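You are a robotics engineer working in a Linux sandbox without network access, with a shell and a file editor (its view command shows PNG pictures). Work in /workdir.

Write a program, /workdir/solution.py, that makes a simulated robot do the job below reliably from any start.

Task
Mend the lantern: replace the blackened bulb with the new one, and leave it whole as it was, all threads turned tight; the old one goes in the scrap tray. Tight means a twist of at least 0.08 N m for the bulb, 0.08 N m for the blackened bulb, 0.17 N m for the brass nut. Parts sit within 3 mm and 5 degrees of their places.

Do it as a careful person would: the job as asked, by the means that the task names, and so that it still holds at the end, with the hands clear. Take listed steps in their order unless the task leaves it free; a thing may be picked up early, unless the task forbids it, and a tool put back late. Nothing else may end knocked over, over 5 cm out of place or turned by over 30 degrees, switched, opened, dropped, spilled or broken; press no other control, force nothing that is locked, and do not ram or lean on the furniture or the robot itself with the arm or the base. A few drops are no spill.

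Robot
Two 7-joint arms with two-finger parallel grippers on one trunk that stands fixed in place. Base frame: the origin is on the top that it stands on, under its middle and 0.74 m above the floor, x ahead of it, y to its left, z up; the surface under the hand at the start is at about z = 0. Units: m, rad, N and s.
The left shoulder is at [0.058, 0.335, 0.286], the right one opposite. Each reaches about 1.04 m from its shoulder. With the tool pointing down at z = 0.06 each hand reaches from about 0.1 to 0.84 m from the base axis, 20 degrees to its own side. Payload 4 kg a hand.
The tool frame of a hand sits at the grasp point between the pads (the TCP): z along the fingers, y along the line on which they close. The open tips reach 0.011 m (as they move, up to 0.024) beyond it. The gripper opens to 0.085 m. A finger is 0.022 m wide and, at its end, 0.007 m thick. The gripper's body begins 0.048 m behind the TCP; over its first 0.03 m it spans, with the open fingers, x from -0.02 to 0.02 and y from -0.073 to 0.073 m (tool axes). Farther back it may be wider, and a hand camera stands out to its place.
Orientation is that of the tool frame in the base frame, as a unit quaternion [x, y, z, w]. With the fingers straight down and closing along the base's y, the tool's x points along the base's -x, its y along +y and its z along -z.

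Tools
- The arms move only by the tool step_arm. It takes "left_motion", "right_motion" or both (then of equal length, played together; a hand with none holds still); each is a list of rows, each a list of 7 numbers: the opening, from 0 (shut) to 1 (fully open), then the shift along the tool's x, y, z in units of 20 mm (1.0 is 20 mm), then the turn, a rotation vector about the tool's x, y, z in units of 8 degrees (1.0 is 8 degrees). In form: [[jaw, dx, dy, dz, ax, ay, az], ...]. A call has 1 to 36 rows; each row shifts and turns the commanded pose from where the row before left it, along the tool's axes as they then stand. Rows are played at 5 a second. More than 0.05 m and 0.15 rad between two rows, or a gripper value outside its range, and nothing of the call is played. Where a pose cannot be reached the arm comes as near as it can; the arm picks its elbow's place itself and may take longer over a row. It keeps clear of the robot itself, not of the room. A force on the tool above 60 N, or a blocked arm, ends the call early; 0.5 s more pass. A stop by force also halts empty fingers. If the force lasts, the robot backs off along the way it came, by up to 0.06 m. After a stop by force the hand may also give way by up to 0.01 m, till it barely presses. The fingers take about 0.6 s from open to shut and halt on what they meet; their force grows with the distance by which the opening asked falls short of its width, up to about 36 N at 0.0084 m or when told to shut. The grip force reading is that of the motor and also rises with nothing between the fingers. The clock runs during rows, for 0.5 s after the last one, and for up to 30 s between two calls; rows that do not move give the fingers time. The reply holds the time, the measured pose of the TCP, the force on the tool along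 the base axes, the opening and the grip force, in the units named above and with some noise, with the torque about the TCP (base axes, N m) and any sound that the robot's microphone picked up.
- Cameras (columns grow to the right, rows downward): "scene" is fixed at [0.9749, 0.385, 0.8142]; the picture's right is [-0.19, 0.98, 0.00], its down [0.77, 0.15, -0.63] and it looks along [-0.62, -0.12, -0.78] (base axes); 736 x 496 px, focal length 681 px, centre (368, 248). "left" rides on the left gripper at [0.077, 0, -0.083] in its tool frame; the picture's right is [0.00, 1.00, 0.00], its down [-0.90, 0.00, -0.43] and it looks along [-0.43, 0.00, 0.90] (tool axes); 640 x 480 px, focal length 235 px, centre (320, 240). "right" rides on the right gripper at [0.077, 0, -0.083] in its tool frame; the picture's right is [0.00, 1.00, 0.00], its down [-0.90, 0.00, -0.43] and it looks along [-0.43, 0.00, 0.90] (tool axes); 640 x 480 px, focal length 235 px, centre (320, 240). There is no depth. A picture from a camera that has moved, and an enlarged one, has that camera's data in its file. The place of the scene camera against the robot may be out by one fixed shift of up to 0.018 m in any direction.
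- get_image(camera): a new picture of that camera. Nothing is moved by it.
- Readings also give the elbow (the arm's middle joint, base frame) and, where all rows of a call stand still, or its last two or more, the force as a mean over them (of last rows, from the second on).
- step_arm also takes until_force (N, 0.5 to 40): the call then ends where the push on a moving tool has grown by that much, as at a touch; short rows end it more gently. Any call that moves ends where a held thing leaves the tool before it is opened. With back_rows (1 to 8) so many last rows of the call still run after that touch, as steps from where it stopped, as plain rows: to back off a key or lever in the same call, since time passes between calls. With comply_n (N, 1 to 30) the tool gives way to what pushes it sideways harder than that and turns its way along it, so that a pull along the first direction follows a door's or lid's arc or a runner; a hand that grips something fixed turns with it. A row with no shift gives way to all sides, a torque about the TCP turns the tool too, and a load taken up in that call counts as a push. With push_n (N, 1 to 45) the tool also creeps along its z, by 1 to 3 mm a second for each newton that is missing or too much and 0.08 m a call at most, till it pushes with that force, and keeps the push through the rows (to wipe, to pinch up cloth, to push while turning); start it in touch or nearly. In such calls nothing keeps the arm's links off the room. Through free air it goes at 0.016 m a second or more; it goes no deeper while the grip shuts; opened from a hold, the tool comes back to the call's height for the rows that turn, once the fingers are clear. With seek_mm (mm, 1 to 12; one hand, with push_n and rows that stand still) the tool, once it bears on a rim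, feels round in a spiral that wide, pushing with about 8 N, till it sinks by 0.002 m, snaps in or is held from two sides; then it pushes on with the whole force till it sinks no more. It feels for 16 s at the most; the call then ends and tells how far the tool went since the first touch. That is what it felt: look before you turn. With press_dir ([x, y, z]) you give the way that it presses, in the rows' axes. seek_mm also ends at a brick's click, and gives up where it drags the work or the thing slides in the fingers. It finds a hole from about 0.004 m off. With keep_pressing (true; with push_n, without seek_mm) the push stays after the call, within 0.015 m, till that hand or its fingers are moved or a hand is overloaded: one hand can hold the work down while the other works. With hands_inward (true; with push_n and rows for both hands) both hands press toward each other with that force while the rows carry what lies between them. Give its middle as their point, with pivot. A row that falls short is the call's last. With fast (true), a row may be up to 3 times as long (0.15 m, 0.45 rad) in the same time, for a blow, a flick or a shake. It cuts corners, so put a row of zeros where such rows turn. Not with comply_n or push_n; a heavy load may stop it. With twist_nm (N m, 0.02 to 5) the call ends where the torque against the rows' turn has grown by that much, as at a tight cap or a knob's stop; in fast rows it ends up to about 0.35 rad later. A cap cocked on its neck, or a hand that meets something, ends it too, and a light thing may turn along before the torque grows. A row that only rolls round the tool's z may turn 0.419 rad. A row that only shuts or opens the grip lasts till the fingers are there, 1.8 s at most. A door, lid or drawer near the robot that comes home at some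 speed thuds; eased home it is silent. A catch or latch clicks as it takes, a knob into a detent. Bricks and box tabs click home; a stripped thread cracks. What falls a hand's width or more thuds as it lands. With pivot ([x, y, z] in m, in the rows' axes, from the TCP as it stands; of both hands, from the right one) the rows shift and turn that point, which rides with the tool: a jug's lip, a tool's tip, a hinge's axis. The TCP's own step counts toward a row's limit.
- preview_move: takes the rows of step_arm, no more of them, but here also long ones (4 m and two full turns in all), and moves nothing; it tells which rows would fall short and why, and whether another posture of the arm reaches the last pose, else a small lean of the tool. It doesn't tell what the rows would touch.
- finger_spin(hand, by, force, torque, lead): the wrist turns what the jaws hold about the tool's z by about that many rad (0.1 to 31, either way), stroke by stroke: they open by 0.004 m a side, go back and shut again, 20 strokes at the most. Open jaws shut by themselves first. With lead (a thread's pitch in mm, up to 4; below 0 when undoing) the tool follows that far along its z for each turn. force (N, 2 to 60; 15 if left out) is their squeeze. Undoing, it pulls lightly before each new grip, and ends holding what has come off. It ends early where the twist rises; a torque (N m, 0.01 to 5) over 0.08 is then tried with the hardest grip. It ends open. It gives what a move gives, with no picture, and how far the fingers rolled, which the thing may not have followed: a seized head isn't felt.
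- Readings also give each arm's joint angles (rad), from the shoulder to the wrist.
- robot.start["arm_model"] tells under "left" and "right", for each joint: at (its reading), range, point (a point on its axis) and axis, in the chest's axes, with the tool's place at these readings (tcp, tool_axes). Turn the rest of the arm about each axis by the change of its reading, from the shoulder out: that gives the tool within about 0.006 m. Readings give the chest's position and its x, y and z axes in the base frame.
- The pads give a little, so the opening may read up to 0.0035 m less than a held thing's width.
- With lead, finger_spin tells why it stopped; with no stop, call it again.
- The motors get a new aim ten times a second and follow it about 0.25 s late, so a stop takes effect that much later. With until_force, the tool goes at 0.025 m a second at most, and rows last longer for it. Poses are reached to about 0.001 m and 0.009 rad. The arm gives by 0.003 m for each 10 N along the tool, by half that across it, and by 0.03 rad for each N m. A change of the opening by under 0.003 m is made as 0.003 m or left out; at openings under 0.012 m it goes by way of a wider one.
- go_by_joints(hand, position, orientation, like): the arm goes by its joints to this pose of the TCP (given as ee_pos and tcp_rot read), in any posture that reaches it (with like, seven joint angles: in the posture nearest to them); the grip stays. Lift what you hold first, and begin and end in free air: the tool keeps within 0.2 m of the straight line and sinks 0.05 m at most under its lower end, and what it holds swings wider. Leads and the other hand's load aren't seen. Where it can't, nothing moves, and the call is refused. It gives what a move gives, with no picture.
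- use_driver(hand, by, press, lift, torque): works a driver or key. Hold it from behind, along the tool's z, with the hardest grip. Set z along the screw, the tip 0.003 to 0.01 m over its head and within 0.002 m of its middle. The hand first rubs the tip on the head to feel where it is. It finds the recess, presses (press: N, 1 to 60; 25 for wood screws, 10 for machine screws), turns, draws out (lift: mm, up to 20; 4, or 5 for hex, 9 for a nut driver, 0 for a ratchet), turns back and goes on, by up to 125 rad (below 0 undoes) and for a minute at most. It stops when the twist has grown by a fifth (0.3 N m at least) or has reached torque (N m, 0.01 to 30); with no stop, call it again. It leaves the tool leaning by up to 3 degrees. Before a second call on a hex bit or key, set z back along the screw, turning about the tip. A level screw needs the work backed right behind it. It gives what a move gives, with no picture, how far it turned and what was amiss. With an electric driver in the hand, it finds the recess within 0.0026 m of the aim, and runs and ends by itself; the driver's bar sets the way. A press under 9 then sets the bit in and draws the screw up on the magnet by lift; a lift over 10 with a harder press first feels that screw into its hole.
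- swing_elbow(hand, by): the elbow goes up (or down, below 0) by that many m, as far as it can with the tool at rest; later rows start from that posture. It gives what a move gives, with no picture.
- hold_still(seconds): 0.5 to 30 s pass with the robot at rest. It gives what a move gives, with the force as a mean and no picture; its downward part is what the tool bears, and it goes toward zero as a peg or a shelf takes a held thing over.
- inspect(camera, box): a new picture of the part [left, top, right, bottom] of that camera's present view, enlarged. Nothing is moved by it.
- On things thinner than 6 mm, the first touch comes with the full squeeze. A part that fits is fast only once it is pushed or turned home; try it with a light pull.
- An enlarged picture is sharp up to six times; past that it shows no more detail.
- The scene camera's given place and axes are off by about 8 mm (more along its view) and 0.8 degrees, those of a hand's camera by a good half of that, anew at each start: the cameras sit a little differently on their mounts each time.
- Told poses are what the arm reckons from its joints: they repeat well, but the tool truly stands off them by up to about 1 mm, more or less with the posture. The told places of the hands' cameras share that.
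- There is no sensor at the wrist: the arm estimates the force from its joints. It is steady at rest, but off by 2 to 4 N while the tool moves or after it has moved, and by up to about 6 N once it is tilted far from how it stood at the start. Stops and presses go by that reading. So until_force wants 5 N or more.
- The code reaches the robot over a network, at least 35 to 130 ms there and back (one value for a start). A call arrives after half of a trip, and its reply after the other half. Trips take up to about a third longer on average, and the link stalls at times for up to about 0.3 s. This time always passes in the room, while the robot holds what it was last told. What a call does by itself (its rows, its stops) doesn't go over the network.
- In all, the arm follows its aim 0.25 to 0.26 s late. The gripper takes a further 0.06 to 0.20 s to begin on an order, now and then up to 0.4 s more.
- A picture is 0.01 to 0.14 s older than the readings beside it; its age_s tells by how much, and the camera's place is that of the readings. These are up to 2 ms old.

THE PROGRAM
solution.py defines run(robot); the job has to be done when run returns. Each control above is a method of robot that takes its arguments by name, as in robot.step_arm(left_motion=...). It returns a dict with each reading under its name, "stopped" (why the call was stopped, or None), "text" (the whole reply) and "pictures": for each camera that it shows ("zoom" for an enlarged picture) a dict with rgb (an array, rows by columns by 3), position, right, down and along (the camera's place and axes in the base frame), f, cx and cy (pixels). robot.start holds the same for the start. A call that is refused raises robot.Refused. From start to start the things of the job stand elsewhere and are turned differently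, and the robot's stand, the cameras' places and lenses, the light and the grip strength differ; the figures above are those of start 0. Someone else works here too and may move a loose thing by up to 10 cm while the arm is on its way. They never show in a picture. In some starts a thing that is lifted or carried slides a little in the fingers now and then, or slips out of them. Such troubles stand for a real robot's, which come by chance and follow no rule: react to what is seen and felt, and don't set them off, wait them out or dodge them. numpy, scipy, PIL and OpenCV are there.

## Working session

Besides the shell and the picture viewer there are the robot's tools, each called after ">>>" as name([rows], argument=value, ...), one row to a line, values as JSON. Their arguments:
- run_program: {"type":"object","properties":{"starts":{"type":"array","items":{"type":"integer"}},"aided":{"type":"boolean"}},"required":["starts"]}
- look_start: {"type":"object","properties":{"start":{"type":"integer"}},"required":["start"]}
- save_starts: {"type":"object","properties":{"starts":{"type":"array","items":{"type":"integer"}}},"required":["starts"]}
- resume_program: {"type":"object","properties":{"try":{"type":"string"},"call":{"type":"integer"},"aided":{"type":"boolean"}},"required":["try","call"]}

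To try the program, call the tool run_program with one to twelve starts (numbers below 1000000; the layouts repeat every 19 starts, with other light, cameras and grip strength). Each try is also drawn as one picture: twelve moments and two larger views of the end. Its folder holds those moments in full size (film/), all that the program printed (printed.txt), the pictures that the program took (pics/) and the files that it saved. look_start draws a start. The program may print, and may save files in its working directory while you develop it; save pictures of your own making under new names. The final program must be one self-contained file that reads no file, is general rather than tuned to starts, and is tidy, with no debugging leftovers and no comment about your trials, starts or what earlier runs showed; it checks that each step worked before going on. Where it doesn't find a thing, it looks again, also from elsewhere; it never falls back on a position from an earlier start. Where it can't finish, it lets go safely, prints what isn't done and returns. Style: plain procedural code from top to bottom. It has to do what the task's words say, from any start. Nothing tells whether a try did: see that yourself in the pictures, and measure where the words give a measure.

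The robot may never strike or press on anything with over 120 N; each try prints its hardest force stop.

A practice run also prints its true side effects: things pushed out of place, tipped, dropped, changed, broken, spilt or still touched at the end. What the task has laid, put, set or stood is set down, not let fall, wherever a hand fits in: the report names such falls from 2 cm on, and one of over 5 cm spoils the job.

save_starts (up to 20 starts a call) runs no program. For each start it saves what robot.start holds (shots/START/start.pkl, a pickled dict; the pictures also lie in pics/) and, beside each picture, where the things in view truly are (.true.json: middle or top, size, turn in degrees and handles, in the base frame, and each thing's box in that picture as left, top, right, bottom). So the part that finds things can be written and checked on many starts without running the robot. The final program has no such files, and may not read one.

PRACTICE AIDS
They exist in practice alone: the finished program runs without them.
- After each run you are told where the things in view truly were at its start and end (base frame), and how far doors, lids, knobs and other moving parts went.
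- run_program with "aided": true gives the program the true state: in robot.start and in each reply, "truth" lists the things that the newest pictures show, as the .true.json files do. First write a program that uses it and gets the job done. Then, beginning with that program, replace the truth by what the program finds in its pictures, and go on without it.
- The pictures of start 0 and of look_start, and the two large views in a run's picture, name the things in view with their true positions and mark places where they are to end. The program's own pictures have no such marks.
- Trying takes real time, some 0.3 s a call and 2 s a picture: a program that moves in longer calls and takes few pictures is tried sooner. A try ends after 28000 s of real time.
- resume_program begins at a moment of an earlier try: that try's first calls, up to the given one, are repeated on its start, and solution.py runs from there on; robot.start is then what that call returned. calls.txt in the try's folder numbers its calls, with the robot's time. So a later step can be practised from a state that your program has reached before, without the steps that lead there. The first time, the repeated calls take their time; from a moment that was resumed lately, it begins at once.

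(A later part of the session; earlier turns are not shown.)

>>> run_program(starts=[176,177,178,179,180,181,182,183,184,185,186,187], aided=true)

```text
start 176: the program ran to its end; ended at 1342 s after 595 calls; force stops 0; side effects: none; picture: runs/050_start176/film.png
truly, at the start (base frame, m): glass globe middle [0.247, -0.389, 0.103], turned -45.0 degrees; wire cage middle [0.247, -0.389, 0.12], turned -45.0 degrees; bulb middle [0.383, -0.488, 0.016], turned -91.0 degrees; brass nut middle [0.201, -0.342, 0.067], turned -45.0 degrees; brass nut middle [0.294, -0.436, 0.067], turned -45.0 degrees; blackened bulb middle [0.247, -0.389, 0.098], turned -45.0 degrees; scrap tray top [0.527, -0.559, 0.004], turned 139.0 degrees; scrap tray middle [0.527, -0.559, 0.015], turned -41.0 degrees; leaflet middle [0.346, -0.12, 0.133], turned -51.0 degrees; bulb block middle [0.234, -0.609, 0.012], turned -45.0 degrees
truly, at the end (base frame, m): glass globe middle [0.247, -0.389, 0.103], turned 45.0 degrees; wire cage middle [0.247, -0.389, 0.12], turned -45.0 degrees; bulb middle [0.247, -0.389, 0.098], turned -68.0 degrees; brass nut middle [0.201, -0.342, 0.067], turned 83.0 degrees; brass nut middle [0.294, -0.436, 0.067], turned 42.0 degrees; blackened bulb middle [0.54, -0.565, 0.021], turned 130.0 degrees; scrap tray top [0.527, -0.559, 0.004], turned 139.0 degrees; leaflet middle [0.346, -0.12, 0.133], turned -51.0 degrees; bulb block middle [0.234, -0.609, 0.012], turned -45.0 degrees; scrap tray middle [0.527, -0.559, 0.015], turned -41.0 degrees
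The lantern is mended.

start 177: the program ran to its end; ended at 1216 s after 557 calls; force stops 0; side effects: none; picture: runs/050_start177/film.png
truly, at the start (base frame, m): glass globe middle [0.389, 0.248, 0.103], turned 45.0 degrees; wire cage middle [0.389, 0.248, 0.12], turned 45.0 degrees; bulb middle [0.61, 0.212, 0.016], turned -99.0 degrees; brass nut middle [0.342, 0.201, 0.067], turned 45.0 degrees; brass nut middle [0.436, 0.294, 0.067], turned 45.0 degrees; blackened bulb middle [0.389, 0.248, 0.098], turned 45.0 degrees; scrap tray top [0.515, 0.459, 0.004], turned -150.0 degrees; leaflet middle [0.253, 0.561, 0.133], turned 55.0 degrees; scrap tray middle [0.515, 0.459, 0.015], turned 30.0 degrees
truly, at the end (base frame, m): glass globe middle [0.389, 0.247, 0.103], turned 45.0 degrees; wire cage middle [0.388, 0.247, 0.12], turned 45.0 degrees; bulb middle [0.389, 0.248, 0.098], turned -86.0 degrees; brass nut middle [0.342, 0.201, 0.067], turned 35.0 degrees; brass nut middle [0.436, 0.294, 0.067], turned 110.0 degrees; blackened bulb middle [0.52, 0.446, 0.021], turned 31.0 degrees; scrap tray top [0.515, 0.459, 0.004], turned -150.0 degrees; leaflet middle [0.253, 0.561, 0.133], turned 55.0 degrees; scrap tray middle [0.515, 0.459, 0.015], turned 30.0 degrees
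Trying again: the new bulb has to be laid where it is easier to take.
The lantern is mended.

start 178: the program ran to its end; ended at 1317 s after 591 calls; force stops 0; side effects: none; picture: runs/050_start178/film.png
truly, at the start (base frame, m): glass globe middle [0.247, -0.389, 0.103], turned -45.0 degrees; wire cage middle [0.247, -0.389, 0.12], turned -45.0 degrees; bulb middle [0.229, -0.595, 0.016], turned 74.0 degrees; brass nut middle [0.201, -0.342, 0.067], turned -45.0 degrees; brass nut middle [0.294, -0.436, 0.067], turned -45.0 degrees; blackened bulb middle [0.247, -0.389, 0.098], turned -45.0 degrees; scrap tray top [0.523, -0.555, 0.004], turned 142.0 degrees; leaflet middle [0.477, -0.215, 0.133], turned -53.0 degrees; bulb block middle [0.392, -0.625, 0.012], turned -27.0 degrees; scrap tray middle [0.523, -0.555, 0.015], turned -38.0 degrees
truly, at the end (base frame, m): glass globe middle [0.248, -0.389, 0.103], turned -46.0 degrees; wire cage middle [0.248, -0.39, 0.12], turned -45.0 degrees; bulb middle [0.247, -0.389, 0.098], turned -88.0 degrees; brass nut middle [0.201, -0.342, 0.067], turned 29.0 degrees; brass nut middle [0.294, -0.436, 0.067], turned 142.0 degrees; blackened bulb middle [0.518, -0.556, 0.021], turned 117.0 degrees; scrap tray top [0.523, -0.555, 0.004], turned 142.0 degrees; leaflet middle [0.477, -0.215, 0.133], turned -53.0 degrees; bulb block middle [0.392, -0.625, 0.012], turned -27.0 degrees; scrap tray middle [0.523, -0.555, 0.015], turned -38.0 degrees
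The lantern is mended.

start 179: the program ran to its end; ended at 1578 s after 804 calls; force stops 0; side effects: none; picture: runs/050_start179/film.png
truly, at the start (base frame, m): glass globe middle [0.247, -0.389, 0.103], turned -45.0 degrees; wire cage middle [0.247, -0.389, 0.12], turned -45.0 degrees; bulb middle [0.276, -0.586, 0.016], turned 62.0 degrees; brass nut middle [0.201, -0.342, 0.067], turned -45.0 degrees; brass nut middle [0.294, -0.436, 0.067], turned -45.0 degrees; blackened bulb middle [0.247, -0.389, 0.098], turned -45.0 degrees; scrap tray top [0.521, -0.462, 0.004], turned 111.0 degrees; leaflet middle [0.38, -0.1, 0.133], turned -50.0 degrees; scrap tray middle [0.521, -0.462, 0.015], turned -69.0 degrees; bulb block middle [0.342, -0.681, 0.012], turned -43.0 degrees
truly, at the end (base frame, m): glass globe middle [0.247, -0.389, 0.103], turned -50.0 degrees; wire cage middle [0.249, -0.389, 0.12], turned -45.0 degrees; bulb middle [0.247, -0.389, 0.098], turned -35.0 degrees; brass nut middle [0.201, -0.342, 0.067], turned -26.0 degrees; brass nut middle [0.294, -0.436, 0.067], turned 78.0 degrees; blackened bulb middle [0.517, -0.462, 0.021], turned 117.0 degrees; scrap tray top [0.521, -0.462, 0.004], turned 111.0 degrees; leaflet middle [0.38, -0.1, 0.133], turned -50.0 degrees; scrap tray middle [0.521, -0.462, 0.015], turned -69.0 degrees
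Trying again: the new bulb has to be laid where it is easier to take.
Trying again: a part does not go into its seat.
Trying again: a part does not go into its seat.
The lantern is mended.

start 180: the program ran to its end; ended at 1395 s after 608 calls; force stops 0; side effects: none; picture: runs/050_start180/film.png
truly, at the start (base frame, m): glass globe middle [0.247, -0.389, 0.103], turned -45.0 degrees; wire cage middle [0.247, -0.389, 0.12], turned -45.0 degrees; bulb middle [0.21, -0.576, 0.016], turned -37.0 degrees; brass nut middle [0.201, -0.342, 0.067], turned -45.0 degrees; brass nut middle [0.294, -0.436, 0.067], turned -45.0 degrees; blackened bulb middle [0.247, -0.389, 0.098], turned -45.0 degrees; scrap tray top [0.517, -0.557, 0.004], turned 155.0 degrees; leaflet middle [0.394, -0.202, 0.133], turned -48.0 degrees; bulb block middle [0.405, -0.649, 0.012], turned -48.0 degrees; scrap tray middle [0.517, -0.557, 0.015], turned -25.0 degrees
truly, at the end (base frame, m): glass globe middle [0.248, -0.389, 0.103], turned -49.0 degrees; wire cage middle [0.248, -0.39, 0.12], turned -45.0 degrees; bulb middle [0.247, -0.389, 0.098], turned -29.0 degrees; brass nut middle [0.201, -0.342, 0.067], turned 53.0 degrees; brass nut middle [0.294, -0.436, 0.067], turned -174.0 degrees; blackened bulb middle [0.505, -0.541, 0.02], turned -73.0 degrees; scrap tray top [0.517, -0.557, 0.004], turned 155.0 degrees; leaflet middle [0.394, -0.202, 0.133], turned -48.0 degrees; bulb block middle [0.405, -0.649, 0.012], turned -48.0 degrees; scrap tray middle [0.517, -0.557, 0.015], turned -25.0 degrees
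Trying again: the new bulb has to be laid where it is easier to take.
The lantern is mended.

start 181: the program ran to its end; ended at 1294 s after 591 calls; force stops 0; side effects: none; picture: runs/050_start181/film.png
truly, at the start (base frame, m): glass globe middle [0.247, -0.389, 0.103], turned -45.0 degrees; wire cage middle [0.247, -0.389, 0.12], turned -45.0 degrees; bulb middle [0.209, -0.601, 0.016], turned -66.0 degrees; brass nut middle [0.201, -0.342, 0.067], turned -45.0 degrees; brass nut middle [0.294, -0.436, 0.067], turned -45.0 degrees; blackened bulb middle [0.247, -0.389, 0.098], turned -45.0 degrees; scrap tray top [0.512, -0.569, 0.004], turned 140.0 degrees; scrap tray middle [0.512, -0.569, 0.015], turned -40.0 degrees; leaflet middle [0.508, -0.195, 0.133], turned -33.0 degrees; bulb block middle [0.381, -0.65, 0.012], turned -32.0 degrees
truly, at the end (base frame, m): glass globe middle [0.247, -0.388, 0.103], turned -45.0 degrees; wire cage middle [0.249, -0.389, 0.12], turned -45.0 degrees; bulb middle [0.247, -0.389, 0.098], turned -78.0 degrees; brass nut middle [0.201, -0.342, 0.067], turned 65.0 degrees; brass nut middle [0.294, -0.436, 0.067], turned -18.0 degrees; blackened bulb middle [0.524, -0.57, 0.021], turned -67.0 degrees; scrap tray top [0.512, -0.569, 0.004], turned 140.0 degrees; bulb block middle [0.381, -0.65, 0.012], turned -32.0 degrees; scrap tray middle [0.512, -0.569, 0.015], turned -40.0 degrees; leaflet middle [0.508, -0.195, 0.133], turned -33.0 degrees
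The lantern is mended.

start 182: the program ran to its end; ended at 1356 s after 584 calls; force stops 0; side effects: none; picture: runs/050_start182/film.png
truly, at the start (base frame, m): glass globe middle [0.247, -0.389, 0.103], turned -45.0 degrees; wire cage middle [0.247, -0.389, 0.12], turned -45.0 degrees; bulb middle [0.423, -0.732, 0.016], turned -70.0 degrees; brass nut middle [0.294, -0.436, 0.067], turned -45.0 degrees; blackened bulb middle [0.247, -0.389, 0.098], turned -45.0 degrees; scrap tray top [0.459, -0.515, 0.004], turned 136.0 degrees; leaflet middle [0.47, -0.226, 0.133], turned -39.0 degrees; scrap tray middle [0.459, -0.515, 0.015], turned -44.0 degrees; bulb block middle [0.319, -0.621, 0.012], turned -23.0 degrees
truly, at the end (base frame, m): glass globe middle [0.248, -0.389, 0.103], turned -46.0 degrees; wire cage middle [0.247, -0.388, 0.12], turned -45.0 degrees; bulb middle [0.247, -0.389, 0.098], turned -112.0 degrees; brass nut middle [0.201, -0.342, 0.067], turned -42.0 degrees; brass nut middle [0.294, -0.436, 0.067], turned 7.0 degrees; blackened bulb middle [0.442, -0.505, 0.02], turned -59.0 degrees; scrap tray top [0.459, -0.515, 0.004], turned 136.0 degrees; leaflet middle [0.47, -0.226, 0.133], turned -39.0 degrees; scrap tray middle [0.459, -0.515, 0.015], turned -44.0 degrees; bulb block middle [0.319, -0.621, 0.012], turned -23.0 degrees
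The lantern is mended.

start 183: the program ran to its end; ended at 1354 s after 626 calls; force stops 0; side effects: none; picture: runs/050_start183/film.png
truly, at the start (base frame, m): glass globe middle [0.247, -0.389, 0.103], turned -45.0 degrees; wire cage middle [0.247, -0.389, 0.12], turned -45.0 degrees; bulb middle [0.242, -0.6, 0.016], turned -94.0 degrees; brass nut middle [0.201, -0.342, 0.067], turned -45.0 degrees; brass nut middle [0.294, -0.436, 0.067], turned -45.0 degrees; blackened bulb middle [0.247, -0.389, 0.098], turned -45.0 degrees; scrap tray top [0.467, -0.507, 0.004], turned 150.0 degrees; leaflet middle [0.45, -0.158, 0.133], turned -53.0 degrees; scrap tray middle [0.467, -0.507, 0.015], turned -30.0 degrees; bulb block middle [0.328, -0.665, 0.012], turned -84.0 degrees
truly, at the end (base frame, m): glass globe middle [0.248, -0.388, 0.103], turned -47.0 degrees; wire cage middle [0.248, -0.389, 0.12], turned -45.0 degrees; bulb middle [0.247, -0.389, 0.098], turned -47.0 degrees; brass nut middle [0.201, -0.342, 0.067], turned 124.0 degrees; brass nut middle [0.294, -0.436, 0.067], turned 25.0 degrees; blackened bulb middle [0.473, -0.522, 0.02], turned 80.0 degrees; scrap tray top [0.467, -0.507, 0.004], turned 150.0 degrees; scrap tray middle [0.467, -0.507, 0.015], turned -30.0 degrees; bulb block middle [0.328, -0.665, 0.012], turned -84.0 degrees; leaflet middle [0.45, -0.158, 0.133], turned -53.0 degrees
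The lantern is mended.

start 184: the program ran to its end; ended at 1216 s after 574 calls; force stops 0; side effects: none; picture: runs/050_start184/film.png
truly, at the start (base frame, m): glass globe middle [0.247, -0.389, 0.103], turned -45.0 degrees; wire cage middle [0.247, -0.389, 0.12], turned -45.0 degrees; bulb middle [0.291, -0.592, 0.016], turned -20.0 degrees; brass nut middle [0.201, -0.342, 0.067], turned -45.0 degrees; brass nut middle [0.294, -0.436, 0.067], turned -45.0 degrees; blackened bulb middle [0.247, -0.389, 0.098], turned -45.0 degrees; scrap tray top [0.469, -0.53, 0.004], turned -72.0 degrees; scrap tray middle [0.469, -0.53, 0.015], turned 108.0 degrees; bulb block middle [0.367, -0.638, 0.012], turned -58.0 degrees; leaflet middle [0.547, -0.232, 0.133], turned -37.0 degrees
truly, at the end (base frame, m): glass globe middle [0.248, -0.39, 0.103], turned -46.0 degrees; wire cage middle [0.247, -0.389, 0.12], turned -45.0 degrees; bulb middle [0.247, -0.389, 0.098], turned -68.0 degrees; brass nut middle [0.201, -0.342, 0.067], turned 90.0 degrees; brass nut middle [0.294, -0.436, 0.067], turned 140.0 degrees; blackened bulb middle [0.477, -0.531, 0.021], turned -91.0 degrees; scrap tray top [0.469, -0.53, 0.004], turned -72.0 degrees; bulb block middle [0.367, -0.638, 0.012], turned -58.0 degrees; scrap tray middle [0.469, -0.53, 0.015], turned 108.0 degrees; leaflet middle [0.547, -0.232, 0.133], turned -37.0 degrees
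Trying again: the right hand felt nothing under it.
The lantern is mended.

start 185: the program ran to its end; ended at 1336 s after 593 calls; force stops 0; side effects: none; picture: runs/050_start185/film.png
truly, at the start (base frame, m): glass globe middle [0.247, -0.389, 0.103], turned -45.0 degrees; wire cage middle [0.247, -0.389, 0.12], turned -45.0 degrees; bulb middle [0.377, -0.521, 0.016], turned 101.0 degrees; brass nut middle [0.201, -0.342, 0.067], turned -45.0 degrees; brass nut middle [0.294, -0.436, 0.067], turned -45.0 degrees; blackened bulb middle [0.247, -0.389, 0.098], turned -45.0 degrees; scrap tray top [0.542, -0.496, 0.004], turned 131.0 degrees; scrap tray middle [0.542, -0.496, 0.015], turned -49.0 degrees; bulb block middle [0.308, -0.631, 0.012], turned -55.0 degrees; leaflet middle [0.389, -0.169, 0.133], turned -29.0 degrees
truly, at the end (base frame, m): glass globe middle [0.248, -0.389, 0.103], turned -45.0 degrees; wire cage middle [0.247, -0.388, 0.12], turned -45.0 degrees; bulb middle [0.247, -0.389, 0.098], turned -103.0 degrees; brass nut middle [0.201, -0.342, 0.067], turned 111.0 degrees; brass nut middle [0.294, -0.436, 0.067], turned -17.0 degrees; blackened bulb middle [0.533, -0.487, 0.02], turned -55.0 degrees; scrap tray top [0.542, -0.496, 0.004], turned 131.0 degrees; bulb block middle [0.308, -0.631, 0.012], turned -55.0 degrees; scrap tray middle [0.542, -0.496, 0.015], turned -49.0 degrees; leaflet middle [0.389, -0.169, 0.133], turned -29.0 degrees
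The lantern is mended.

start 186: the program ran to its end; ended at 2145 s after 1164 calls; force stops 0; side effects: none; picture: runs/050_start186/film.png
truly, at the start (base frame, m): glass globe middle [0.247, -0.389, 0.103], turned -45.0 degrees; wire cage middle [0.247, -0.389, 0.12], turned -45.0 degrees; bulb middle [0.203, -0.575, 0.016], turned -179.0 degrees; brass nut middle [0.201, -0.342, 0.067], turned -45.0 degrees; brass nut middle [0.294, -0.436, 0.067], turned -45.0 degrees; blackened bulb middle [0.247, -0.389, 0.098], turned -45.0 degrees; scrap tray top [0.443, -0.472, 0.004], turned 134.0 degrees; bulb block middle [0.399, -0.633, 0.012], turned -55.0 degrees; scrap tray middle [0.443, -0.472, 0.015], turned -46.0 degrees; leaflet middle [0.487, -0.21, 0.133], turned -54.0 degrees
truly, at the end (base frame, m): glass globe middle [0.247, -0.39, 0.103], turned 45.0 degrees; wire cage middle [0.247, -0.389, 0.12], turned -45.0 degrees; bulb middle [0.247, -0.389, 0.098], turned -67.0 degrees; brass nut middle [0.201, -0.342, 0.067], turned 110.0 degrees; brass nut middle [0.294, -0.436, 0.067], turned 22.0 degrees; blackened bulb middle [0.425, -0.474, 0.021], turned -38.0 degrees; scrap tray top [0.443, -0.472, 0.004], turned 134.0 degrees; scrap tray middle [0.443, -0.472, 0.015], turned -46.0 degrees; bulb block middle [0.399, -0.633, 0.012], turned -55.0 degrees; leaflet middle [0.487, -0.21, 0.133], turned -54.0 degrees
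Trying again: a part does not go into its seat.
Trying again: a part does not go into its seat.
Trying again: a part does not go into its seat.
Trying again: a part does not go into its seat.
Trying again: a part does not go into its seat.
Trying again: a part does not go into its seat.
Trying again: a part does not go into its seat.
The lantern is mended.

start 187: the program ran to its end; ended at 1288 s after 578 calls; force stops 0; side effects: none; picture: runs/050_start187/film.png
truly, at the start (base frame, m): glass globe middle [0.247, -0.389, 0.103], turned -45.0 degrees; wire cage middle [0.247, -0.389, 0.12], turned -45.0 degrees; bulb middle [0.26, -0.656, 0.016], turned -124.0 degrees; brass nut middle [0.201, -0.342, 0.067], turned -45.0 degrees; brass nut middle [0.294, -0.436, 0.067], turned -45.0 degrees; blackened bulb middle [0.247, -0.389, 0.098], turned -45.0 degrees; scrap tray top [0.538, -0.536, 0.004], turned 126.0 degrees; leaflet middle [0.374, -0.194, 0.133], turned -34.0 degrees; bulb block middle [0.364, -0.611, 0.012], turned -54.0 degrees; scrap tray middle [0.538, -0.536, 0.015], turned -54.0 degrees
truly, at the end (base frame, m): glass globe middle [0.247, -0.389, 0.103], turned -45.0 degrees; wire cage middle [0.247, -0.389, 0.12], turned -45.0 degrees; bulb middle [0.247, -0.389, 0.098], turned -77.0 degrees; brass nut middle [0.201, -0.342, 0.067], turned 49.0 degrees; brass nut middle [0.294, -0.436, 0.067], turned 114.0 degrees; blackened bulb middle [0.53, -0.531, 0.021], turned 103.0 degrees; scrap tray top [0.538, -0.536, 0.004], turned 126.0 degrees; bulb block middle [0.364, -0.611, 0.012], turned -54.0 degrees; leaflet middle [0.374, -0.194, 0.133], turned -34.0 degrees; scrap tray middle [0.538, -0.536, 0.015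], turned -54.0 degrees
The lantern is mended.
```

```bash
cd /workdir && grep -n "^##\|RAISE\|cage_in_hand" runs/050_start186/log.txt | cut -c1-220; echo; grep -n "^##\|RAISE" runs/050_start184/log.txt | cut -c1-220; echo; grep -n "^##\|RAISE\|cage_in_hand" runs/050_start179/log.txt | cut -c1-220
```

```text
1:## prepare at call 0 t0
30:## take_off_nut at call 41 t38
118:## take_off_nut at call 122 t246
195:## take_off_cage at call 188 t436
211:## take_off_globe at call 205 t463
225:## scrap_old_bulb at call 220 t489
279:## fit_new_bulb at call 276 t668
348:## put_back_globe at call 344 t851
375:## put_back_cage at call 372 t888
395:  = cage_in_hand ([ 0.0005 -0.0003  0.1356], 0.00278)
463:  RAISE put_back_cage Misfit('a part does not go into its seat') ['wrapped', 'put_back_cage', 'lower_into']
465:## put_back_cage at call 460 t1010
484:  = cage_in_hand ([0.0018 0.0006 0.1358], -0.00013)
549:  RAISE put_back_cage Misfit('a part does not go into its seat') ['wrapped', 'put_back_cage', 'lower_into']
551:## put_back_cage at call 544 t1129
570:  = cage_in_hand ([0.0012 0.001  0.1355], 0.00081)
643:  RAISE put_back_cage Misfit('a part does not go into its seat') ['wrapped', 'put_back_cage', 'lower_into']
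645:## put_back_cage at call 636 t1256
664:  = cage_in_hand ([0.001  0.0001 0.1346], -0.00028)
725:  RAISE put_back_cage Misfit('a part does not go into its seat') ['wrapped', 'put_back_cage', 'lower_into']
727:## put_back_cage at call 716 t1373
746:  = cage_in_hand ([-0.0006  0.0011  0.1358], -0.00331)
815:  RAISE put_back_cage Misfit('a part does not go into its seat') ['wrapped', 'put_back_cage', 'lower_into']
817:## put_back_cage at call 804 t1495
836:  = cage_in_hand ([-0.0002  0.0007  0.1351], 0.00387)
903:  RAISE put_back_cage Misfit('a part does not go into its seat') ['wrapped', 'put_back_cage', 'lower_into']
905:## put_back_cage at call 890 t1618
924:  = cage_in_hand ([-0.      0.0005  0.1352], -0.00462)
987:  RAISE put_back_cage Misfit('a part does not go into its seat') ['wrapped', 'put_back_cage', 'lower_into']
989:## put_back_cage at call 972 t1738
1008:  = cage_in_hand ([0.0004 0.0007 0.135 ], 0.00996)
1020:## put_back_nut at call 1001 t1776
1109:## put_back_nut at call 1078 t1959

1:## prepare at call 0 t0
30:## take_off_nut at call 41 t36
116:## take_off_nut at call 120 t228
187:## take_off_cage at call 180 t388
203:## take_off_globe at call 197 t413
217:## scrap_old_bulb at call 212 t442
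271:## fit_new_bulb at call 268 t613
288:  RAISE fit_new_bulb Misfit('the right hand felt nothing under it') ['fit_new_bulb', 'stand_new_bulb', 'lay_new_bulb', 'feel_down']
290:## fit_new_bulb at call 285 t639
359:## put_back_globe at call 353 t811
386:## put_back_cage at call 381 t846
418:## put_back_nut at call 411 t883
499:## put_back_nut at call 482 t1028

1:## prepare at call 0 t0
30:## take_off_nut at call 41 t38
124:## take_off_nut at call 127 t236
200:## take_off_cage at call 192 t422
217:## take_off_globe at call 210 t449
232:## scrap_old_bulb at call 226 t476
287:## fit_new_bulb at call 283 t651
309:  RAISE fit_new_bulb Misfit('the new bulb has to be laid where it is easier to take') ['wrapped', 'fit_new_bulb', 'stand_new_bulb']
311:## fit_new_bulb at call 305 t684
388:## put_back_globe at call 381 t870
434:## put_back_cage at call 428 t936
454:  = cage_in_hand ([0.0011 0.0005 0.1366], -0.00683)
527:  RAISE put_back_cage Misfit('a part does not go into its seat') ['wrapped', 'put_back_cage', 'lower_into']
529:## put_back_cage at call 521 t1054
548:  = cage_in_hand ([ 0.0006 -0.0002  0.1353], -0.00458)
612:  RAISE put_back_cage Misfit('a part does not go into its seat') ['wrapped', 'put_back_cage', 'lower_into']
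614:## put_back_cage at call 604 t1169
633:  = cage_in_hand ([ 0.0014 -0.0007  0.1357], 0.00302)
645:## put_back_nut at call 633 t1206
741:## put_back_nut at call 715 t1393
```

```bash
cd /workdir && sed -n '388,464p' runs/050_start186/log.txt | cut -c1-260
```

```text
385 try_travel<travel_to_any<reach_over r t901 574.7 -661.0 167.7 y147 l0 F[-1  1  1] M-0.16 w50.1/0 e-19 q[-0.7  0.9 -0.4  1.   0.3  1.3 -0.2]
386 close_in<put_back_cage r t902 574.5 -660.5 167.5 y147 l0 F[-1  0  1] M-0.27 w50.1/0 e-19
387 close_in<put_back_cage r t904 574.0 -661.0 137.0 y147 l0 F[0 0 1] M0.00 w50.1/0 e-18
388 set_opening<grip<grip_cover r t905 573.9 -660.9 136.9 y147 l0 F[1 0 0] M-0.03 w22.1/34 e-18 {cage [ 575 -661   64] y-122 t0 hand[ 0.7 -1.  72.9]}
389 lift_off_table<put_back_cage r t907 574.2 -661.1 165.0 y147 l0 F[-1  0  0] M0.04 w22.1/34 e-18 {cage [ 575 -661   92] y-122 t0 hand[ 0.3 -1.  73. ]}
390 pic
  = tab_holes_in ([ 0.6108 -0.6069  0.0294], [ 0.5387 -0.7175  0.0294])
  = cage_in_hand ([ 0.0005 -0.0003  0.1356], 0.00278)
392 try_travel<travel_to_any<put_back_cage r t908 573.8 -661.6 173.0 y147 l0 F[-2  1  0] M-0.07 w22.1/34 e-18 q[-0.7  0.9 -0.4  1.   0.3  1.3 -0.2] {cage [ 575 -661  100] y-122 t0 hand[ 0.4 -1.7 73. ]}
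393 try_travel<travel_to_any<put_back_cage r t912 246.6 -391.1 322.8 y-136 l1 F[-1  0 -1] M-0.19 w21.6/34 e18 q[-1.1 -0.3 -0.5  2.  -0.2  1.4  1.4] {cage [ 247 -390  251] y-41 t1 hand[ 0.1 -0.1 71.8]}
394 try_travel<travel_to_any<put_back_cage r t913 246.8 -390.7 318.8 y-136 l0 F[0 2 2] M0.02 w21.6/34 e18 q[-1.1 -0.3 -0.5  2.  -0.2  1.4  1.4] {cage [ 246 -390  247] y-41 t1 hand[ 0.3 -0.9 71.8]}
395 lower_into<put_back_cage r t917 247.3 -391.1 215.9 y-136 l1 F[ 0  1 -1] M0.02 w21.6/34 e10 {cage [ 248 -390  144] y-41 t0 hand[ 0.5 -0.8 71.9]}
396 land<lower_into<put_back_cage r t918 247.4 -391.2 216.1 y-136 l1 F[0 1 0] M0.02 w21.6/34 e10
397 move_exactly<land<lower_into r t919 247.6 -391.2 215.9 y-136 l0 F[-1  1  0] M0.02 w21.6/34 e10 {cage [ 248 -390  144] y-41 t1 hand[ 0.9 -0.7 71.9]}
398 move_exactly<land<lower_into r t920 246.0 -390.4 216.6 y-136 l0 F[-1  2  1] M-0.03 w21.6/33 e10 {cage [ 246 -390  145] y-41 t1 hand[ 0.  -0.4 71.6]}
399 move_exactly<land<lower_into r t921 246.0 -390.4 216.2 y-136 l0 F[-1  1  0] M0.01 w21.6/33 e10 {cage [ 246 -390  144] y-41 t1 hand[ 0.  -0.4 72.2]}
400 feel_down<land<lower_into r t924 247.0 -390.4 203.0 y-136 l0 F[-1  1  0] M0.03 w21.6/34 e8 !row 10 (right hand): force {cage [ 247 -390  131] y-41 t1 hand[ 0.  -0.4 72. ]}
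401 land<lower_into<put_back_cage r t925 246.5 -390.6 217.9 y-136 l0 F[-1  1  0] M0.00 w21.6/33 e10 {cage [ 247 -390  146] y-41 t1 hand[ 0.5 -0.2 71.9]}
402 move_exactly<land<lower_into r t926 248.3 -390.1 218.2 y-136 l1 F[-1  1  0] M-0.07 w21.6/34 e9 {cage [ 248 -389  146] y-41 t1 hand[ 0.1 -0.6 72.2]}
403 move_exactly<land<lower_into r t926 247.2 -389.7 217.8 y-136 l0 F[-1  2  0] M-0.14 w21.6/33 e10 {cage [ 247 -389  146] y-41 t0 hand[ 0.  -0.6 71.8]}
404 move_exactly<land<lower_into r t927 247.7 -389.2 217.7 y-136 l0 F[-1  2 -1] M-0.10 w21.6/34 e10 {cage [ 248 -389  146] y-40 t1 hand[ 0.   0.1 71.7]}
405 feel_down<land<lower_into r t930 247.9 -389.7 202.9 y-136 l0 F[-2  1  2] M-0.10 w21.6/34 e8 !row 10 (right hand): force {cage [ 248 -389  131] y-41 t1 hand[ 0.5 -0.6 71.9]}
406 land<lower_into<put_back_cage r t931 248.2 -390.1 217.7 y-136 l0 F[-1  2 -1] M-0.17 w21.6/33 e9 {cage [ 248 -389  146] y-41 t1 hand[ 0.4 -1.  71.7]}
407 move_exactly<land<lower_into r t932 245.8 -391.2 218.1 y-136 l0 F[-1  1 -1] M-0.16 w21.6/34 e10 {cage [ 246 -391  146] y-41 t1 hand[ 0.  -0.1 72.1]}
408 move_exactly<land<lower_into r t933 245.1 -392.1 217.6 y-136 l0 F[-2  2  0] M-0.01 w21.6/34 e10 {cage [ 245 -391  146] y-41 t1 hand[ 0.4 -1.  71.6]}
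409 move_exactly<land<lower_into r t934 246.5 -391.6 218.4 y-136 l0 F[-1  0 -1] M-0.06 w21.6/34 e9 {cage [ 247 -391  147] y-40 t1 hand[ 0.5 -0.2 71.4]}
410 feel_down<land<lower_into r t937 246.1 -392.3 201.8 y-136 l0 F[-1  0 -1] M-0.18 w21.6/33 e7 !row 11 (right hand): force {cage [ 245 -391  130] y-41 t1 hand[-0.2 -2.1 71.8]}
411 land<lower_into<put_back_cage r t938 245.9 -391.8 217.4 y-136 l0 F[-1  0  0] M0.06 w21.6/33 e9 {globe [ 247 -389  103] y44 t0} {cage [ 245 -390  146] y-41 t2 hand[ 0.6 -1.5 71.4]}
412 move_exactly<land<lower_into r t939 246.3 -389.2 216.7 y-136 l0 F[-2  0  0] M-0.01 w21.6/33 e10 {cage [ 246 -388  145] y-41 t1 hand[ 0.4 -1.4 71.7]}
413 feel_down<land<lower_into r t941 246.5 -389.4 203.1 y-136 l0 F[-1  2  1] M-0.09 w21.6/33 e8 !row 9 (right hand): force {cage [ 246 -389  131] y-41 t1 hand[-0.3 -0.9 72.1]}
414 land<lower_into<put_back_cage r t943 246.9 -389.2 217.8 y-136 l0 F[-2  1 -1] M-0.30 w21.6/33 e10 {cage [ 247 -389  146] y-41 t1 hand[ 0.1 -0.4 71.8]}
415 move_exactly<land<lower_into r t943 247.6 -391.3 216.2 y-136 l0 F[-2  2  0] M-0.20 w21.6/33 e9 {cage [ 247 -390  145] y-41 t1 hand[-0.1 -1.1 71.2]}
416 move_exactly<land<lower_into r t944 248.1 -390.8 216.6 y-136 l0 F[-1  2  0] M-0.16 w21.6/33 e9 {cage [ 248 -390  145] y-40 t1 hand[ 0.3 -1.  71.6]}
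417 move_exactly<land<lower_into r t945 248.6 -391.8 217.3 y-136 l0 F[-2  2  0] M-0.19 w21.6/33 e8 {cage [ 248 -391  146] y-41 t1 hand[-0.4 -0.8 71.3]}
418 feel_down<land<lower_into r t948 248.4 -391.8 203.2 y-136 l0 F[-2  1  0] M-0.11 w21.6/34 e7 !row 9 (right hand): force {cage [ 248 -391  132] y-41 t1 hand[-0.2 -0.7 71.2]}
419 land<lower_into<put_back_cage r t949 248.6 -391.6 216.6 y-136 l0 F[-1  2  0] M0.04 w21.6/32 e8 {cage [ 248 -391  145] y-41 t1 hand[-0.5 -0.7 71.6]}
420 move_exactly<land<lower_into r t950 245.2 -390.7 216.7 y-136 l0 F[-1  1 -1] M-0.12 w21.6/33 e9 {cage [ 245 -390  145] y-41 t1 hand[-0.2 -0.5 71.7]}
421 move_exactly<land<lower_into r t950 245.1 -390.0 216.7 y-136 l0 F[-2  1  0] M-0.07 w21.6/33 e9 {cage [ 244 -390  145] y-40 t1 hand[-0.8 -0.6 71.7]}
422 move_exactly<land<lower_into r t951 245.3 -390.0 216.6 y-137 l0 F[-1  2  0] M-0.05 w21.6/33 e9 {cage [ 245 -390  145] y-41 t1 hand[-0.3 -0.1 71.6]}
423 feel_down<land<lower_into r t954 245.7 -390.8 202.1 y-137 l0 F[-1  2  0] M0.11 w21.6/33 e7 !row 10 (right hand): force {cage [ 245 -390  131] y-41 t1 hand[ 0.1 -1.2 71.1]}
424 land<lower_into<put_back_cage r t955 245.3 -390.3 217.0 y-137 l0 F[-2  2  0] M-0.10 w21.6/34 e9 {cage [ 245 -390  146] y-41 t1 hand[-0.1 -0.3 71. ]}
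425 move_exactly<land<lower_into r t956 247.0 -391.9 216.9 y-136 l0 F[-2  1 -1] M-0.08 w21.6/34 e8 {cage [ 247 -391  145] y-40 t1 hand[ 0.  -0.7 71.9]}
426 feel_down<land<lower_into r t958 246.7 -392.4 202.1 y-136 l0 F[-2  1  1] M-0.06 w21.6/33 e7 !row 9 (right hand): force {cage [ 246 -392  131] y-40 t1 hand[-0.8 -1.  71.1]}
427 land<lower_into<put_back_cage r t960 247.3 -392.0 217.0 y-136 l1 F[-2  2 -2] M-0.22 w21.6/33 e8 {cage [ 247 -392  146] y-40 t1 hand[-0.9 -0.5 71. ]}
428 move_exactly<land<lower_into r t961 248.6 -388.9 216.2 y-136 l0 F[-2  0 -1] M-0.07 w21.6/33 e8 {cage [ 248 -389  145] y-41 t2 hand[-0.6 -0.2 71.2]}
429 feel_down<land<lower_into r t963 248.9 -388.5 202.5 y-136 l0 F[-1  0  1] M0.07 w21.6/34 e6 !row 10 (right hand): force {cage [ 248 -389  131] y-41 t2 hand[-0.9 -0.2 71.5]}
430 land<lower_into<put_back_cage r t965 248.7 -389.0 217.0 y-136 l0 F[-2  1  0] M0.02 w21.6/33 e8 {cage [ 248 -389  146] y-41 t2 hand[-0.4 -0.3 71. ]}
431 move_exactly<land<lower_into r t966 245.1 -392.6 216.1 y-136 l0 F[-1  2 -1] M0.11 w21.6/33 e8 {cage [ 245 -392  145] y-40 t1 hand[-0.2 -0.7 71.1]}
432 move_exactly<land<lower_into r t966 244.8 -392.9 217.3 y-136 l0 F[ 0  2 -1] M-0.02 w21.6/33 e8 {globe [ 247 -390  103] y45 t0} {cage [ 244 -393  146] y-41 t2 hand[-0.7 -0.3 71.3]}
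433 feel_down<land<lower_into r t969 244.9 -393.5 201.4 y-136 l0 F[ 0  0 -2] M0.01 w21.6/33 e6 !row 11 (right hand): force {cage [ 244 -392  130] y-40 t1 hand[ 0.4 -2.  71.4]}
434 land<lower_into<put_back_cage r t971 244.4 -393.2 216.3 y-137 l0 F[-2  2 -1] M-0.11 w21.6/33 e8 {cage [ 244 -393  145] y-40 t1 hand[-0.2 -0.3 71.3]}
435 move_exactly<land<lower_into r t971 246.7 -387.9 216.5 y-136 l0 F[-2  1  0] M-0.14 w21.6/33 e8 {cage [ 247 -387  145] y-40 t1 hand[ 0.4 -0.5 71.5]}
436 move_exactly<land<lower_into r t972 248.1 -388.8 216.1 y-136 l0 F[-2  1 -1] M-0.20 w21.6/34 e8 {cage [ 248 -388  145] y-40 t1 hand[ 0.  -0.7 71.1]}
437 move_exactly<land<lower_into r t973 247.1 -389.3 216.6 y-137 l0 F[-2  2 -1] M-0.19 w21.6/33 e8 {cage [ 247 -389  145] y-40 t1 hand[-0.1 -0.2 71.6]}
438 feel_down<land<lower_into r t976 247.6 -388.2 202.9 y-137 l0 F[-1  1  2] M0.12 w21.6/33 e6 !row 9 (right hand): force {cage [ 247 -388  132] y-40 t1 hand[-0.4 -0.4 70.9]}
439 land<lower_into<put_back_cage r t977 247.3 -388.6 216.3 y-137 l0 F[-2  1 -1] M0.07 w21.6/33 e8 {cage [ 247 -388  145] y-40 t1 hand[ 0.1 -0.5 71.3]}
440 move_exactly<land<lower_into r t978 248.4 -390.3 216.5 y-136 l0 F[0 0 0] M-0.10 w21.6/33 e8 {cage [ 249 -389  145] y-40 t1 hand[ 0.9 -0.7 71.5]}
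441 move_exactly<land<lower_into r t979 249.8 -390.0 216.1 y-136 l0 F[0 0 0] M-0.09 w21.6/33 e7 {cage [ 250 -389  145] y-40 t1 hand[ 0.3 -0.8 71.1]}
442 move_exactly<land<lower_into r t979 248.8 -390.1 216.6 y-136 l0 F[1 0 1] M0.01 w21.6/33 e7 {cage [ 248 -390  145] y-40 t1 hand[-0.5 -0.3 71.6]}
443 feel_down<land<lower_into r t982 249.0 -390.0 202.6 y-136 l0 F[-2  3  1] M-0.02 w21.6/33 e6 !row 10 (right hand): force {cage [ 249 -390  131] y-40 t1 hand[ 0.1  0.2 71.6]}
444 land<lower_into<put_back_cage r t983 249.1 -389.9 217.0 y-136 l0 F[-1  1 -1] M0.05 w21.6/33 e7 {cage [ 249 -390  146] y-40 t1 hand[-0.1  0.3 71. ]}
445 move_exactly<land<lower_into r t984 244.5 -392.0 215.9 y-137 l0 F[-1  1  1] M0.01 w21.6/33 e8 {cage [ 245 -391  145] y-40 t1 hand[ 0.5 -0.5 70.9]}
446 move_exactly<land<lower_into r t985 244.5 -391.7 216.7 y-137 l0 F[-1  1  0] M-0.09 w21.6/33 e8
447 move_exactly<land<lower_into r t986 244.6 -390.7 216.2 y-136 l0 F[ 0  0 -1] M-0.09 w21.6/33 e8 {cage [ 244 -390  145] y-40 t1 hand[ 0.1 -0.6 71.2]}
448 feel_down<land<lower_into r t988 244.0 -390.8 202.3 y-136 l0 F[-2  0  1] M-0.02 w21.6/33 e6 !row 8 (right hand): force {cage [ 243 -391  131] y-40 t1 hand[-0.9 -0.4 71.3]}
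449 land<lower_into<put_back_cage r t989 243.7 -391.0 216.9 y-136 l0 F[-1 -1  0] M0.06 w21.6/33 e7 {cage [ 244 -391  146] y-40 t1 hand[ 0.3  0.4 70.9]}
450 move_exactly<land<lower_into r t990 246.3 -393.1 215.6 y-136 l0 F[-1  3 -1] M0.05 w21.6/33 e7 {cage [ 246 -393  145] y-40 t1 hand[-0.2 -0.5 70.6]}
451 feel_down<land<lower_into r t992 246.5 -393.0 202.3 y-136 l0 F[-1  0  3] M0.02 w21.6/33 e6 !row 9 (right hand): force {cage [ 246 -393  131] y-40 t1 hand[-0.5 -0.4 71.3]}
452 set_aside<put_back_cage r t994 246.2 -393.0 220.8 y-136 l0 F[ 0  2 -2] M-0.02 w21.6/33 e8 {cage [ 246 -393  149] y-40 t1 hand[-0.2 -0.3 71.8]}
453 set_aside<put_back_cage r t996 245.9 -393.1 306.5 y-136 l0 F[-1  3 -2] M-0.08 w21.6/33 e13 {cage [ 246 -393  235] y-40 t1 hand[ 0.1 -0.2 71.5]}
455 try_travel<travel_to_any<set_aside r t997 246.1 -393.0 322.5 y-136 l0 F[-1  2 -1] M-0.06 w21.6/34 e14 q[-1.  -0.3 -0.4  2.  -0.1  1.4  1.3] {cage [ 246 -393  251] y-40 t1 hand[-0.2 -0.3 71.5]}
456 try_travel<travel_to_any<set_aside r t1001 575.9 -657.9 172.3 y148 l0 F[-1  0  0] M-0.04 w21.6/34 e-14 q[-0.7  0.8 -0.3  1.   0.2  1.3 -0.1] {cage [ 577 -657  101] y-116 t1 hand[-0.1 -1.2 71.3]}
457 feel_down<set_aside<put_back_cage r t1006 575.9 -657.7 135.7 y148 l0 F[-2  1  3] M-0.12 w21.6/34 e-15 !row 21 (right hand): force {cage [ 577 -657   65] y-116 t1 hand[-0.  -1.2 70.7]}
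458 set_opening<let_go<leave r t1007 575.9 -657.7 135.6 y148 l0 F[-2  1  2] M-0.10 w50.4/0 e-15 {cage [ 576 -657   64] y-116 t0 hand[-0.6 -0.7 71.6]}
459 leave<set_aside<put_back_cage r t1008 576.5 -657.3 186.1 y148 l0 F[0 1 0] M-0.01 w50.4/0 e-14
  RAISE put_back_cage Misfit('a part does not go into its seat') ['wrapped', 'put_back_cage', 'lower_into']
460 _run_code<_run_module_as_main r t1010 576.4 -657.4 185.7 y148 l0 F[0 2 1] M-0.01 w50.4/0 e-15 q[-0.7  0.8 -0.3  1.   0.2  1.3 -0.1]
```

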